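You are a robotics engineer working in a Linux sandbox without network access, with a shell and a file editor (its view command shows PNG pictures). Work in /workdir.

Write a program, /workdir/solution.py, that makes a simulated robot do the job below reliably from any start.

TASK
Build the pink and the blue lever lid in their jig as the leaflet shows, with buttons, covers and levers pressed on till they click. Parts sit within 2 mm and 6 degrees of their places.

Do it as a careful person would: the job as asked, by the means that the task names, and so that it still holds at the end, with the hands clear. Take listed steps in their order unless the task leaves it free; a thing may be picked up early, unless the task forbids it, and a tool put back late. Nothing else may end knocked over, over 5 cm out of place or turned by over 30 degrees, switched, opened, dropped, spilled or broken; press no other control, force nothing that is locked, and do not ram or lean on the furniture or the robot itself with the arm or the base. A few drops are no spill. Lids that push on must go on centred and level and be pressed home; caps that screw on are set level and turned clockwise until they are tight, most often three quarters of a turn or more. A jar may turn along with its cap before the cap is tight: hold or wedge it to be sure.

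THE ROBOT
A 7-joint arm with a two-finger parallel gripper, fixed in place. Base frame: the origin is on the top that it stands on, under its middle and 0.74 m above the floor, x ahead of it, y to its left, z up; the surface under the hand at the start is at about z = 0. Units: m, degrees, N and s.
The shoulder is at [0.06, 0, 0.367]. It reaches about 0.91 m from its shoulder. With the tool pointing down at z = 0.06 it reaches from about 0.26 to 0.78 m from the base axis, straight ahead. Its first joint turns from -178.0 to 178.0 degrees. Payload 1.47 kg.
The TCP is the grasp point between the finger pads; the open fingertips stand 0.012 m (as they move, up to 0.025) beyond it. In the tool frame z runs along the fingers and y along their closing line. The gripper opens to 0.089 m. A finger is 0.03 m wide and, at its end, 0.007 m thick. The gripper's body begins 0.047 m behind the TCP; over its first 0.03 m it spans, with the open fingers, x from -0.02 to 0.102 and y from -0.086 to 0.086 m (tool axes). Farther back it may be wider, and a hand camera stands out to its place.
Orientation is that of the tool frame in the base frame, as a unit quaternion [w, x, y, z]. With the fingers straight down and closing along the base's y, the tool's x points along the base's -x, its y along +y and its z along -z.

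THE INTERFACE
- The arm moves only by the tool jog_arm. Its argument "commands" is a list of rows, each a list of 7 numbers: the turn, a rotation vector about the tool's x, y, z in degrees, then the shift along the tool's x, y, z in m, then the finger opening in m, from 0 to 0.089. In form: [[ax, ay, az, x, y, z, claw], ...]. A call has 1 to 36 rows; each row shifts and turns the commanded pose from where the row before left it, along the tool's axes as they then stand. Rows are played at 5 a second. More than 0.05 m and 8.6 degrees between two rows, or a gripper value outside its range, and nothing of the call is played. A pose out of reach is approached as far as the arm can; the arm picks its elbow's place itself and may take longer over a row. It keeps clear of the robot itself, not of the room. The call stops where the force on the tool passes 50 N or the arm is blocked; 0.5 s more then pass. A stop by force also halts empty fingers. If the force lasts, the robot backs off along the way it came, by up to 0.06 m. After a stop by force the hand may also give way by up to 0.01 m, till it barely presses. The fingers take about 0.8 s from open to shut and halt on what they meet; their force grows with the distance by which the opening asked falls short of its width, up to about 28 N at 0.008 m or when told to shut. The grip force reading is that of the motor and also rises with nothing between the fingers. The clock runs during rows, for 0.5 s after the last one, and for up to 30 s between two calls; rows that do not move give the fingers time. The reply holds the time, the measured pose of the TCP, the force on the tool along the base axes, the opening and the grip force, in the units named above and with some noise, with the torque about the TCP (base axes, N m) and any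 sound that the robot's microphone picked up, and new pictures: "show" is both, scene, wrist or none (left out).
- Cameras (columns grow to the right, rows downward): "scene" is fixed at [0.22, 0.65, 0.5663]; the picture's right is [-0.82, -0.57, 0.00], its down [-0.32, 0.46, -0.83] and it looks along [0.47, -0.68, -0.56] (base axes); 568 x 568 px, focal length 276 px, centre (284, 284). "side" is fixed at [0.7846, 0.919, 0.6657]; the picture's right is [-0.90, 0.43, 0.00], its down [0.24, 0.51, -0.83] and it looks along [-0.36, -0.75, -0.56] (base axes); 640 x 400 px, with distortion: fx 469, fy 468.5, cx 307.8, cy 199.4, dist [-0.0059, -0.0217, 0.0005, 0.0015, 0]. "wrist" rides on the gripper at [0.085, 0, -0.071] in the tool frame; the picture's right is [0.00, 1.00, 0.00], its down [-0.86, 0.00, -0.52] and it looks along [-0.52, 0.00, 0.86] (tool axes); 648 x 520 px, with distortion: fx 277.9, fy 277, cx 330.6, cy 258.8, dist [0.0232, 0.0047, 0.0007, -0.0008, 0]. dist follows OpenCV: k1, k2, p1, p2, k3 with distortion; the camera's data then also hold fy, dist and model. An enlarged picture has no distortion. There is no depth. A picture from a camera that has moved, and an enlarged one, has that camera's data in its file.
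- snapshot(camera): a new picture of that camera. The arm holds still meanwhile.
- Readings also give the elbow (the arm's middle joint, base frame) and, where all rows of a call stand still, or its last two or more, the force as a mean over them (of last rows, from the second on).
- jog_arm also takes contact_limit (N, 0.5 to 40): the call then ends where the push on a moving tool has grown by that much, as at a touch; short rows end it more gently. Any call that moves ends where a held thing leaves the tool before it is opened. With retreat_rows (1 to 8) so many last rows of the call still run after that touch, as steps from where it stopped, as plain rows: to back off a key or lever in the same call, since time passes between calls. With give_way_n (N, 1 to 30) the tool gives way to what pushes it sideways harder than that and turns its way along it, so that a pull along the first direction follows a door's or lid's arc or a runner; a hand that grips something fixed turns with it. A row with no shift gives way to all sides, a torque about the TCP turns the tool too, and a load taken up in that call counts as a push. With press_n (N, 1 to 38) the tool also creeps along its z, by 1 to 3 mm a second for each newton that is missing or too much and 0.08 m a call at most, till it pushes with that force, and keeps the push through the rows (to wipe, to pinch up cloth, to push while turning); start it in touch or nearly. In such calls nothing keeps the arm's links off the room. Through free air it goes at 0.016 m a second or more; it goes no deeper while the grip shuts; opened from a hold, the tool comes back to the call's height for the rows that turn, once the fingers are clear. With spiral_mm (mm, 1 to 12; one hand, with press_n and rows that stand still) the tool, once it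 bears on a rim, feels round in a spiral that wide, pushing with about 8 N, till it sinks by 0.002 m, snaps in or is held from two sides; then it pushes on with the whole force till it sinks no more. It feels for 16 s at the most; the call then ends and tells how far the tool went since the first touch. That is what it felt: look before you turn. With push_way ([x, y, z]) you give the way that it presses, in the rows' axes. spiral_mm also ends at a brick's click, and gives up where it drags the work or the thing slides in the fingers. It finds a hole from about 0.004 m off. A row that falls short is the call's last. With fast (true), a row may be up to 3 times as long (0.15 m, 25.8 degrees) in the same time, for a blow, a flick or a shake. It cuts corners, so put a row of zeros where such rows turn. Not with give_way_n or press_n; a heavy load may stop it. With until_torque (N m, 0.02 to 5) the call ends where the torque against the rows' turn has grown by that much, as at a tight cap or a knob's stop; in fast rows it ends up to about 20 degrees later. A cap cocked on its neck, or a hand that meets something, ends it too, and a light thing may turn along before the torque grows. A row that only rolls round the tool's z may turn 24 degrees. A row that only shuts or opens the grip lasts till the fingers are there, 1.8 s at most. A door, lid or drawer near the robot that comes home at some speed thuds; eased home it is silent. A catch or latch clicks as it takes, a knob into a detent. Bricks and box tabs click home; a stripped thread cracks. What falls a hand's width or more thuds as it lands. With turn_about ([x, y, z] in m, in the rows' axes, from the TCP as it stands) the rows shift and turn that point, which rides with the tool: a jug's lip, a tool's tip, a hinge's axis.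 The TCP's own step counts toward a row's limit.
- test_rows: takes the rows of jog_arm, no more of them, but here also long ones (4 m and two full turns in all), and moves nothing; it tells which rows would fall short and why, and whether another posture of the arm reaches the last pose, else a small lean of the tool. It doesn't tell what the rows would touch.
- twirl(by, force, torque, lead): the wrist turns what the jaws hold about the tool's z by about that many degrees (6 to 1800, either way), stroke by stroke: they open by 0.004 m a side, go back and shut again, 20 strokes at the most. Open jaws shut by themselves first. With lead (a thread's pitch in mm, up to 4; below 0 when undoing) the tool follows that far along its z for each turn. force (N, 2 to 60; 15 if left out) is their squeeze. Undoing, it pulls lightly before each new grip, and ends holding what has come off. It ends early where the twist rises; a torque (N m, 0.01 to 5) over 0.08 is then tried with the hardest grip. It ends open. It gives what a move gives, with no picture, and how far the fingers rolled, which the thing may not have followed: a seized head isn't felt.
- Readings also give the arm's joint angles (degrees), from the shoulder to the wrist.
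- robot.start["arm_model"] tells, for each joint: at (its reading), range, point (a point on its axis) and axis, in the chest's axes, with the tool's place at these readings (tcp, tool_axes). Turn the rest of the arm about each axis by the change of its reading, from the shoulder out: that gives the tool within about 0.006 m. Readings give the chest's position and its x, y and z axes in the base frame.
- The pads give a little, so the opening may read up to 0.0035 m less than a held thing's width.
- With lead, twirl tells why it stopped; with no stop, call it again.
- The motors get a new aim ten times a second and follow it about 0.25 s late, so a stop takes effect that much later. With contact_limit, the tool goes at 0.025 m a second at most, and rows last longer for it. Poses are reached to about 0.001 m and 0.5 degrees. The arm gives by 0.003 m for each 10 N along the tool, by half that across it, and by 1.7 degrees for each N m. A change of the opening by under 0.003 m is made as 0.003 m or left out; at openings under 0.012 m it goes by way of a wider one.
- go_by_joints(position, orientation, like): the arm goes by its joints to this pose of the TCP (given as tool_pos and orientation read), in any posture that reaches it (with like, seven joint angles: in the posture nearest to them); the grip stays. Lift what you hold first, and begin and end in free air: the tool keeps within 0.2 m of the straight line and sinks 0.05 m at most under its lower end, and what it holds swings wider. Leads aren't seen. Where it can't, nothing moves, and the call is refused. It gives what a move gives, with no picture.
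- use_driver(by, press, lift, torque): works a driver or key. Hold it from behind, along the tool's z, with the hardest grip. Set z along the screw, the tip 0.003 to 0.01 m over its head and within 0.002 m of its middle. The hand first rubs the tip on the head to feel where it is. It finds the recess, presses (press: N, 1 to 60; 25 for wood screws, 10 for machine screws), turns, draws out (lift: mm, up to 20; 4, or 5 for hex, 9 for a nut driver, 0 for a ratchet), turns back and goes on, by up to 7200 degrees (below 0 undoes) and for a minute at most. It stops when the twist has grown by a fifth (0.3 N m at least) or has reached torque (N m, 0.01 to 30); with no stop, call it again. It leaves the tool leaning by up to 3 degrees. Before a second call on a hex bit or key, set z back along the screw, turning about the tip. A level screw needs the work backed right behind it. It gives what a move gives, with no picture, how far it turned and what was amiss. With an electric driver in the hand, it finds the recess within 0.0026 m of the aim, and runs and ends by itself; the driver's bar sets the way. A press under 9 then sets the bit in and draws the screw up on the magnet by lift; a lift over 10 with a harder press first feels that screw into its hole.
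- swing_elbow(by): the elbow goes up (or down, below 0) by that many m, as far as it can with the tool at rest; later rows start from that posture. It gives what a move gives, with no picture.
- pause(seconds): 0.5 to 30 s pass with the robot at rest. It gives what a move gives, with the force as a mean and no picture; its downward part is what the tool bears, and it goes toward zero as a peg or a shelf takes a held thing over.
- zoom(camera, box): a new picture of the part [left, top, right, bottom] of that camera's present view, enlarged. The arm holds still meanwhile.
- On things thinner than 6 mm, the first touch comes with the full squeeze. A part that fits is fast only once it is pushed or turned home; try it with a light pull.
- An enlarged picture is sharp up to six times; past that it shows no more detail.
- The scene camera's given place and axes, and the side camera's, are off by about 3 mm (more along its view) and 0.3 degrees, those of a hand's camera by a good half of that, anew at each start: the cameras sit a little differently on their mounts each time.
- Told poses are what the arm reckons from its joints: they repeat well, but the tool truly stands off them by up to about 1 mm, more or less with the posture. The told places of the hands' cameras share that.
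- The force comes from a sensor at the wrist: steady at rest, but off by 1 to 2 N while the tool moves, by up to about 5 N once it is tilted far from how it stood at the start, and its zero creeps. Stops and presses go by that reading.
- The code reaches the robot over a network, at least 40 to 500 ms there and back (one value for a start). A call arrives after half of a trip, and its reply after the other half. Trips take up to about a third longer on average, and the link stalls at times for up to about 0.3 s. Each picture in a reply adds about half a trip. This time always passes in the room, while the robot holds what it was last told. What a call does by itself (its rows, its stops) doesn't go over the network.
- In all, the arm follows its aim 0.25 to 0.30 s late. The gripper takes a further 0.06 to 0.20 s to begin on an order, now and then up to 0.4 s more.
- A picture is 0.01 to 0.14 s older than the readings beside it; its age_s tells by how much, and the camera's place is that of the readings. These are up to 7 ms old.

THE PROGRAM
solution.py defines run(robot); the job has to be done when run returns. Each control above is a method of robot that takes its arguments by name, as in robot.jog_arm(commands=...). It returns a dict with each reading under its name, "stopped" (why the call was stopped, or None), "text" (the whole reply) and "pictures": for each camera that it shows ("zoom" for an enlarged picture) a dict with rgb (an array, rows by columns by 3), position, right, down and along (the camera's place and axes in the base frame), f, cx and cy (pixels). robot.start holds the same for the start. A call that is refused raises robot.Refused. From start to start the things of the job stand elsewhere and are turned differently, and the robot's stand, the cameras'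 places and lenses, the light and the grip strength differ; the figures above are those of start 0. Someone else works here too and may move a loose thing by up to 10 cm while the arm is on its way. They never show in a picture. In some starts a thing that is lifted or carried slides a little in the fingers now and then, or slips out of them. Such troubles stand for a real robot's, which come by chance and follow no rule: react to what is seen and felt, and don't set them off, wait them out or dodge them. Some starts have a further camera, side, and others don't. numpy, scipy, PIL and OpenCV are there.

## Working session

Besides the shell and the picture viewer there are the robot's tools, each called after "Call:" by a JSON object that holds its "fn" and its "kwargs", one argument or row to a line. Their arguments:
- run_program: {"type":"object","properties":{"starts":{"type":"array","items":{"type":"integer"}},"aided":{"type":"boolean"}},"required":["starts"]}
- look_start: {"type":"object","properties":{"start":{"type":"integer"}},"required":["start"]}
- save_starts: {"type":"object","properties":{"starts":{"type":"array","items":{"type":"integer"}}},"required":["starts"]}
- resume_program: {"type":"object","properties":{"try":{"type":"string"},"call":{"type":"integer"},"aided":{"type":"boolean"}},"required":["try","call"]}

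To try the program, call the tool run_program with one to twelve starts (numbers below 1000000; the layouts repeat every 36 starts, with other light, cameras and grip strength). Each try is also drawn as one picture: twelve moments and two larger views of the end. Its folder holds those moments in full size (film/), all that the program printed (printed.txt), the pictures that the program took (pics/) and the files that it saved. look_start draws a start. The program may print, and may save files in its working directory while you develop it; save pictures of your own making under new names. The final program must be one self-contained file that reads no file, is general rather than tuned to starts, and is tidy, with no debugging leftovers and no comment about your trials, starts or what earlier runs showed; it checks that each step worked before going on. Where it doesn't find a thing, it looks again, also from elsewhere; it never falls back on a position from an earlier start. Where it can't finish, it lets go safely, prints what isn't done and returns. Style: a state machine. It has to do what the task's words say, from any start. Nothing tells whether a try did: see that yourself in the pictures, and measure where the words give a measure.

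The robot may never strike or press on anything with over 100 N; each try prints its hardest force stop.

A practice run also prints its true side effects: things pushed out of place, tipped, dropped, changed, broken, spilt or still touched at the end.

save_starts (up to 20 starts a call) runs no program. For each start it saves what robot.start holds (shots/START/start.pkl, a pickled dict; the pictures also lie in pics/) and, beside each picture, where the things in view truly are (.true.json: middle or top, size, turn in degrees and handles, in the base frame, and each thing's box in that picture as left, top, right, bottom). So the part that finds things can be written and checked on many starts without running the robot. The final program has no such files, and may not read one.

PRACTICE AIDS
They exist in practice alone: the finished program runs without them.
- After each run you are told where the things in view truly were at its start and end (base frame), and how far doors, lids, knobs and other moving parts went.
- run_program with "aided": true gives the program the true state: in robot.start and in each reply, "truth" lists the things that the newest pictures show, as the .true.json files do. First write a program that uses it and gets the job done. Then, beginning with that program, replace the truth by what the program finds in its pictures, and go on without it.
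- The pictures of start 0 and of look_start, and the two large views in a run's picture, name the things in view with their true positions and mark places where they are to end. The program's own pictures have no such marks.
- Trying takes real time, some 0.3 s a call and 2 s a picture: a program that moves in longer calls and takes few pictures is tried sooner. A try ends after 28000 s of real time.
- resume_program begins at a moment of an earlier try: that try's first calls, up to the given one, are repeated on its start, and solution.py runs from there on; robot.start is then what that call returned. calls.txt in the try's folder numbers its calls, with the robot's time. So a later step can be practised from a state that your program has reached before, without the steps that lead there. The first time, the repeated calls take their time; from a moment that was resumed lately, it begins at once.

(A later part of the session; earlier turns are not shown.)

```bash
cd /workdir/runs; grep -v '^   t' 017_start2/log.txt | grep -v 'view' | cut -c1-230 | sed -n '1,400p' | grep -vE '^  seen' | head -230
```

```text
STATE find_bench valve pink 0 s
leaflet [ 596.7 -230.6    0.     0.     0.    44.9] 0.4840083888587765
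STATE find_jig valve pink 4 s
jig [371.5  -3.6   0.    0.    0.   45.1] 0.5749113897519922 0.4662493 [-0.1 -0.9 -1.1  0.1 -0.   0. ]
STATE choose valve pink 26 s
plan valve [441.8 -87.5  -0.    0.    0.    0. ] [-12.9 391.7  48.7   0.   -0.  152.9] open 21 cost 0.0 True
STATE approach valve pink 119 s
plan valve [441.2 -87.3   0.    0.    0.    0. ] [-12.9 391.1  48.7   0.   -0.  152.9] open 21 cost 0.0 True
STATE grasp valve pink 127 s
grasped 0.0 [ 0.8  0.2 -0.2  0.   0.1  0.1]
TROUBLE the fingers did not close on it
STATE recover valve pink 132 s
STATE choose valve pink 132 s
plan valve [441.2 -87.3   0.    0.    0.    0. ] [-12.9 391.1  48.7   0.   -0.  122.9] open 21 cost 0.3 True
STATE approach valve pink 133 s
TROUBLE it is no longer where it was
STATE recover valve pink 138 s
STATE choose valve pink 140 s
plan valve [ 447.1 -158.9    0.     0.     0.     0. ] [-22.3 418.4  48.7   0.   -0.  152.3] open 21 cost 0.0 True
STATE approach valve pink 147 s
plan valve [ 446.8 -158.9    0.     0.     0.     0. ] [-22.3 418.2  48.7   0.   -0.  152.3] open 21 cost 0.0 True
STATE grasp valve pink 157 s
grasped 6.8 [-0.5  0.5  0.4  0.  -0.   0.1]
STATE carry valve pink 163 s
STATE insert valve pink 166 s
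held [ 0.4  0.1 -0.2] [ 0.1 -0.5  0. ] 0.58; [ 0.6  0.1 -0.3] [ 0.1 -0.7  0. ] 0.58;
base jig [-0.4  0.2  0. ] [0. 0. 0.] 0.61
insert 0 height 12.5 off [0.  1.  0.5]
STATE release valve pink 172 s
seated [ 0.3  0.8 -0.   0.1 -0.3 -0. ] 0.66 228
STATE next_step valve pink 176 s
STATE choose valve blue 176 s
plan valve [690.5 204.5   0.    0.    0.    0. ] [ 18.  662.8  48.7   0.   -0.  152. ] open 21 cost 0.0 True
STATE approach valve blue 176 s
plan valve [690.3 204.5   0.    0.    0.    0. ] [ 18.  662.7  48.7   0.   -0.  152. ] open 21 cost 0.0 True
STATE grasp valve blue 180 s
grasped 6.8 [-1.  -0.2  0.1 -0.1  0.  -0.1]
STATE carry valve blue 185 s
STATE insert valve blue 189 s
held [ 0.4  0.1 -0.6] [ 0.1 -0.5  0. ] 0.61; [ 0.6  0.1 -0.9] [ 0.2 -0.7  0. ] 0.62;
base jig [ 0.2 -0.1  0. ] [0. 0. 0.] 0.50
insert 0 height 12.4 off [0.5 0.4 0.4]
STATE release valve blue 194 s
seated [ 0.6  0.4  0.   0.1 -0.4  0. ] 0.69 234
STATE next_step valve blue 198 s
STATE choose seal pink 198 s
plan seal [505.8 -37.1   0.    0.    0.    0. ] [ -4.8 447.4  29.4   0.   -0.  154.8] open 28 cost 0.0 True
STATE approach seal pink 198 s
plan seal [505.3 -37.    0.    0.    0.    0. ] [ -4.8 446.8  29.4   0.   -0.  154.8] open 28 cost 0.0 True
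STATE grasp seal pink 203 s
grasped 14.0 [-0.   0.   0.2 -0.1  0.  -0.1]
STATE carry seal pink 208 s
TROUBLE the arm stopped in row 1: the held thing left the tool; the commanded pose is now the measured one
STATE recover seal pink 209 s
STATE choose seal pink 209 s
plan seal [507.3 -36.9   0.    0.    0.    0. ] [ -4.7 448.8  29.4   0.   -0.  154.7] open 28 cost 0.1 True
STATE approach seal pink 215 s
plan seal [506.6 -37.3   0.    0.    0.    0. ] [ -4.8 448.1  29.4   0.   -0.  154.8] open 28 cost 0.0 True
STATE grasp seal pink 221 s
grasped 13.2 [-0.8  0.3  0.  -0.1  0.   0.1]
STATE carry seal pink 226 s
STATE insert seal pink 229 s
held [ 0.4 -0.   0. ] [ 0.   0.4 -0. ] 0.55; [ 0.5 -0.  -0.1] [-0.   0.5 -0. ] 0.55;
base valve [ 0.1 -0.1  0. ] [ 0.  0. -0.] 0.70
insert 0 height 56.2 off [ 0.5  0.5 39.9]
held [ 0.  -0.  -0.1] [0.  1.3 0. ] 0.56; [ 0.  -0.  -0.1] [0.  1.4 0. ] 0.56;
base valve [ 0.2 -0.3  0. ] [ 0.  0. -0.] 0.66
insert 1 height 56.4 off [ 0.6  0.5 40.1]
insert 2 height 18.7 off [0.3 0.1 2.4]
STATE release seal pink 249 s
seated [-0.2 -0.2  0.1  0.1 -0.1 -0. ] 0.59 183
STATE next_step seal pink 253 s
STATE choose seal blue 253 s
plan seal [376.8 191.5   0.    0.    0.    0. ] [ 31.2 370.2  29.4   0.   -0.  158.8] open 28 cost 0.0 True
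STATE approach seal blue 253 s
plan seal [377.1 191.7   0.    0.    0.    0. ] [ 31.2 370.6  29.4   0.   -0.  158.8] open 28 cost 0.0 True
STATE grasp seal blue 257 s
grasped 14.0 [-0.2  0.1  0.4 -0.   0.2 -0.3]
STATE carry seal blue 261 s
STATE insert seal blue 264 s
held [-0.1 -0.1  0.4] [0.1 0.2 0. ] 0.49; [-0.4 -0.2  0.7] [ 0.1 -0.2  0. ] 0.49;
base valve [-0.1 -0.3  0. ] [ 0.  0. -0.] 0.65
insert 0 height 15.8 off [-0.1 -0.2 -0.5]
STATE release seal blue 274 s
seated [-0.8  0.2 -0.1  0.1 -0.2  0. ] 0.62 192
STATE next_step seal blue 278 s
STATE choose stopper pink 278 s
plan stopper [597.8 290.1   0.    0.    0.    0. ] [ 28.3 611.   34.4   0.   -0.  151.7] open 65 cost 0.0 True
STATE approach stopper pink 278 s
plan stopper [597.4 290.3   0.    0.    0.    0. ] [ 28.4 610.8  34.4   0.   -0.  151.6] open 65 cost 0.0 True
STATE grasp stopper pink 283 s
grasped 50.4 [-0.1 -0.3 -0.1  0.  -0.1 -0.1]
STATE carry stopper pink 288 s
STATE insert stopper pink 292 s
held [ 0.4 -0.  -1.6] [-0.1 -0.1 -0. ] 0.57; [ 0.5 -0.  -1.7] [-0.1 -0.1 -0. ] 0.57;
base jig [-0.1 -0.2  0. ] [0. 0. 0.] 0.59
insert 0 height 19.8 off [ 0.6  0.2 -0.2]
STATE release stopper pink 304 s
seated [ 0.5  0.1 -0.3  0.1 -0.1  0. ] 0.65 428
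STATE next_step stopper pink 307 s
STATE choose stopper blue 307 s
plan stopper [ 388.7 -183.8    0.     0.     0.     0. ] [-29.2 376.6  34.4   0.   -0.  149.2] open 65 cost 0.0 True
STATE approach stopper blue 307 s
plan stopper [ 388.  -183.7    0.     0.     0.     0. ] [-29.3 376.   34.4   0.   -0.  149.3] open 65 cost 0.0 True
STATE grasp stopper blue 312 s
grasped 50.8 [-1.  -0.2  0.7  0.  -0.   0.1]
STATE carry stopper blue 318 s
STATE insert stopper blue 321 s
held [-0.2 -0.  -0.3] [-0.  -0.3  0. ] 0.54; [-0.2 -0.  -0.3] [-0.  -0.3  0. ] 0.54;
base jig [-0.   0.3  0. ] [0. 0. 0.] 0.49
insert 0 height 19.9 off [ 0.1 -0.1 -0.1]
STATE release stopper blue 331 s
seated [ 0.1 -0.1 -0.1  0.1 -0.1 -0. ] 0.63 340
STATE next_step stopper blue 334 s
STATE choose spring pink 334 s
plan spring [ 363.7 -115.5    0.     0.     0.     0. ] [-20.9 325.9  33.8  -4.6 -13.2 160.9] open 26.5 cost 4.3 True
STATE approach spring pink 340 s
TROUBLE it is no longer where it was
STATE recover spring pink 347 s
STATE choose spring pink 347 s
plan spring [ 364.3 -114.7    0.     0.     0.     0. ] [-20.8 325.5  33.8 -13.1  -5.  110.8] open 26.5 cost 4.6 True
STATE approach spring pink 360 s
plan spring [ 363.2 -113.1    0.     0.     0.     0. ] [-20.6 324.   33.8 -13.1  -4.9 110.6] open 26.5 cost 4.3 True
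STATE grasp spring pink 373 s
grasped 12.4 [ 0.5  0.1  0.8 -0.2  0.  -0.1]
STATE carry spring pink 379 s
STATE insert spring pink 383 s
held [ 0.3 -0.3  0.6] [-0.   0.3  0. ] 0.42; [-2.6 -0.1  2.2] [-0.3 -7.4 -0. ] 0.55;
base stopper [-0.2  0.7  0. ] [0. 0. 0.] 0.68
insert 0 height 56.8 off [-0.  -0.  23.5]
held [-0.1  0.3  0.1] [-0.  -0.7 -0.2] 0.55; [-2.1  0.2  1.8] [-0.2 -2.9 -0.2] 0.54;
base stopper [-0.  -0.3  0. ] [0. 0. 0.] 0.64
insert 1 height 56.9 off [ 0.2 -0.1 23.6]
insert 2 height 43.0 off [ 1.4 -0.1  9.7]
STATE release spring pink 409 s
seated [ 0.8  0.3 -0.1 -0.   0.   0. ] 0.45 108
STATE next_step spring pink 413 s
STATE choose spring blue 413 s
plan spring [567.9 -28.9   0.    0.    0.    0. ] [ -3.2 508.3  33.8  12.9   5.5 113.2] open 26.5 cost 4.2 True
STATE approach spring blue 418 s
TROUBLE it is no longer where it was
STATE recover spring blue 424 s
STATE choose spring blue 425 s
plan spring [568.6 -29.9   0.    0.    0.    0. ] [ -3.3 508.6  33.8   6.3  12.5 153.3] open 26.5 cost 4.2 True
STATE approach spring blue 436 s
TROUBLE it is no longer where it was
STATE recover spring blue 443 s
STATE choose spring blue 444 s
plan spring [568.1 -29.9   0.    0.    0.    0. ] [ -3.4 509.9  33.8  -6.3 -12.5 153.4] open 26.5 cost 4.2 True
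STATE approach spring blue 453 s
plan spring [566.3 -28.8   0.    0.    0.    0. ] [ -3.3 508.   33.8  -6.3 -12.5 153.3] open 26.5 cost 4.2 True
STATE grasp spring blue 463 s
grasped 12.4 [-0.8 -0.1  0.3 -0.1 -0.  -0.1]
STATE carry spring blue 469 s
STATE insert spring blue 472 s
held [ 1.3 -0.4  0.1] [-0.   0.   0.1] 0.42; [ 1.2 -0.3  0.1] [0.2 3.4 0.1] 0.43;
base stopper [-0.3  0.1  0. ] [0. 0. 0.] 0.62
insert 0 height 39.0 off [-0.4  0.2  5.7]
STATE release spring blue 481 s
seated [ 1.2 -0.4 -0.1  0.1 -0.2  0. ] 0.43 108
STATE next_step spring blue 484 s
STATE choose button pink 484 s
plan button [609.2  73.3   0.    0.    0.    0. ] [  7.6 554.1  27.4   0.   -0.  152.4] open 28 cost 0.0 True
STATE approach button pink 484 s
plan button [609.1  73.3   0.    0.    0.    0. ] [  7.6 554.   27.4   0.   -0.  152.4] open 28 cost 0.0 True
STATE grasp button pink 488 s
grasped 13.6 [-0.4 -0.2  0.4  0.1  0.1 -0.1]
STATE carry button pink 492 s
STATE insert button pink 495 s
held [-0.3  0.1  0.3] [-0. -0. -0.] 0.39; [-1.  0.  1.] [-0.   0.1 -0. ] 0.41;
base stopper [-0.5  0.4  0. ] [0. 0. 0.] 0.61
insert 0 height 51.0 off [0.2 0.2 1. ]
STATE release button pink 501 s
seated [ 0.1  0.2  0.2  0.   0.  -0. ] 0.71 88
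STATE press button pink 503 s
pressed 1 force 24.5 [-1.6  1.   0.8]
STATE next_step button pink 522 s
STATE choose button blue 522 s
plan button [ 295.4 -383.8    0.     0.     0.     0. ] [-58.5 450.2  27.4   0.   -0.  148.5] open 28 cost 0.0 True
STATE approach button blue 522 s
plan button [ 294.5 -383.1    0.     0.     0.     0. ] [-58.5 449.2  27.4   0.   -0.  148.5] open 28 cost 0.0 True
STATE grasp button blue 527 s
grasped 14.0 [-0.1  0.   0.7  0.  -0.  -0. ]
STATE carry button blue 531 s
STATE insert button blue 535 s
held [-0.8  0.1  0.3] [0. 0. 0.] 0.45; [-1.7  0.   1.2] [0.  0.4 0. ] 0.48;
base stopper [ 0.5 -0.   0. ] [0. 0. 0.] 0.65
insert 0 height 50.5 off [0.4 0.7 0.5]
STATE release button blue 541 s
seated [ 0.5  0.2  0.3  0.   0.  -0. ] 0.77 87
STATE press button blue 544 s
pressed 1 force 19.8 [-1.6  0.9  0.9]
STATE next_step button blue 560 s
STATE choose cover pink 560 s
plan cover [ 757.4    6.4   -0.    -0.    -0.  -108.8] [  0.5 697.5  33.8 -13.8  -2.6 100.7] open 74 cost 4.6 True
STATE approach cover pink 560 s
plan cover [ 756.8    7.3    0.    -0.    -0.  -108.5] [  0.6 696.9  33.8 -13.7  -2.6 100.9] open 74 cost 4.2 True
STATE grasp cover pink 567 s
grasped 60.0 [-0.3  0.1  0.8 -0.1  0.   0.3]
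STATE carry cover pink 574 s
STATE insert cover pink 581 s
held [-0.6 -0.   0.6] [-0.  -0.3 -0. ] 0.43; [-1.3  0.2  1.2] [ 0.  -0.9 -0.2] 0.45;
base stopper [0.  0.1 0. ] [0. 0. 0.] 0.42
insert 0 height 38.7 off [0.  0.3 0.2]
STATE release cover pink 590 s
seated [ 0.4  0.1 -0.4  0.1 -0.2  0.8] 0.62 250
STATE next_step cover pink 593 s
STATE choose cover blue 593 s
plan cover [ 308.4 -268.1   -0.     0.     0.   143.1] [-47.2 365.5  30.8   0.   -0.  160.3] open 74 cost 0.0 True
STATE approach cover blue 593 s
plan cover [ 308.1 -267.8    0.     0.     0.   142.9] [-47.2 365.   30.8   0.   -0.  160.1] open 74 cost 0.0 True
STATE grasp cover blue 602 s
grasped 60.0 [ 0.1  0.2  0.3 -0.1 -0.1 -0.1]
STATE carry cover blue 609 s
STATE insert cover blue 620 s
held [-0.3 -0.1  0.5] [ 0.2 -0.2 -0.4] 0.46; [-0.3 -0.1  0.5] [ 0.2 -0.2 -0.4] 0.46;
base stopper [ 0.2 -0.4  0. ] [0. 0. 0.] 0.45
insert 0 height 39.4 off [-0.   0.3  0.9]
STATE release cover blue 629 s
seated [-0.4  0.1  0.6  0.1  0.2  0.1] 0.55 570
STATE press cover blue 633 s
pressed 1 force 0.0 [ 0.   0.5 -1.3]
STATE next_step cover blue 639 s
STATE choose lever pink 639 s
plan lever [475.  131.2  -2.6   4.6  -4.9  69.5] [  14.6  419.    27.     0.     0.  -124.9] open 31.8 cost 4.8 True
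STATE approach lever pink 639 s
  stereo [472.4 129.1   2.8   4.7  -2.6  68.9] 0.53; [472.3 129.    2.9   4.6  -2.6  68.9] 0.53; [471.3 127.5   5.3   1.2  -3.2  68.5] 0.47;
plan lever [472.4 129.1   2.8   4.7  -2.6  68.9] [ 14.9 418.3  30.9  11.3  -8.2  54.1] open 31.8 cost 5.3 True
  stereo [472.6 129.5   2.5   1.5  -4.8  69.4] 0.62; [472.6 129.5   2.6   1.4  -4.8  69.4] 0.62; [472.6 129.5   2.6   1.4  -4.7  69.4] 0.62;
plan lever [472.6 129.5   2.5   1.5  -4.8  69.4] [ 15.  418.7  30.6  11.4  -8.2  54.4] open 31.8 cost 3.3 True
```

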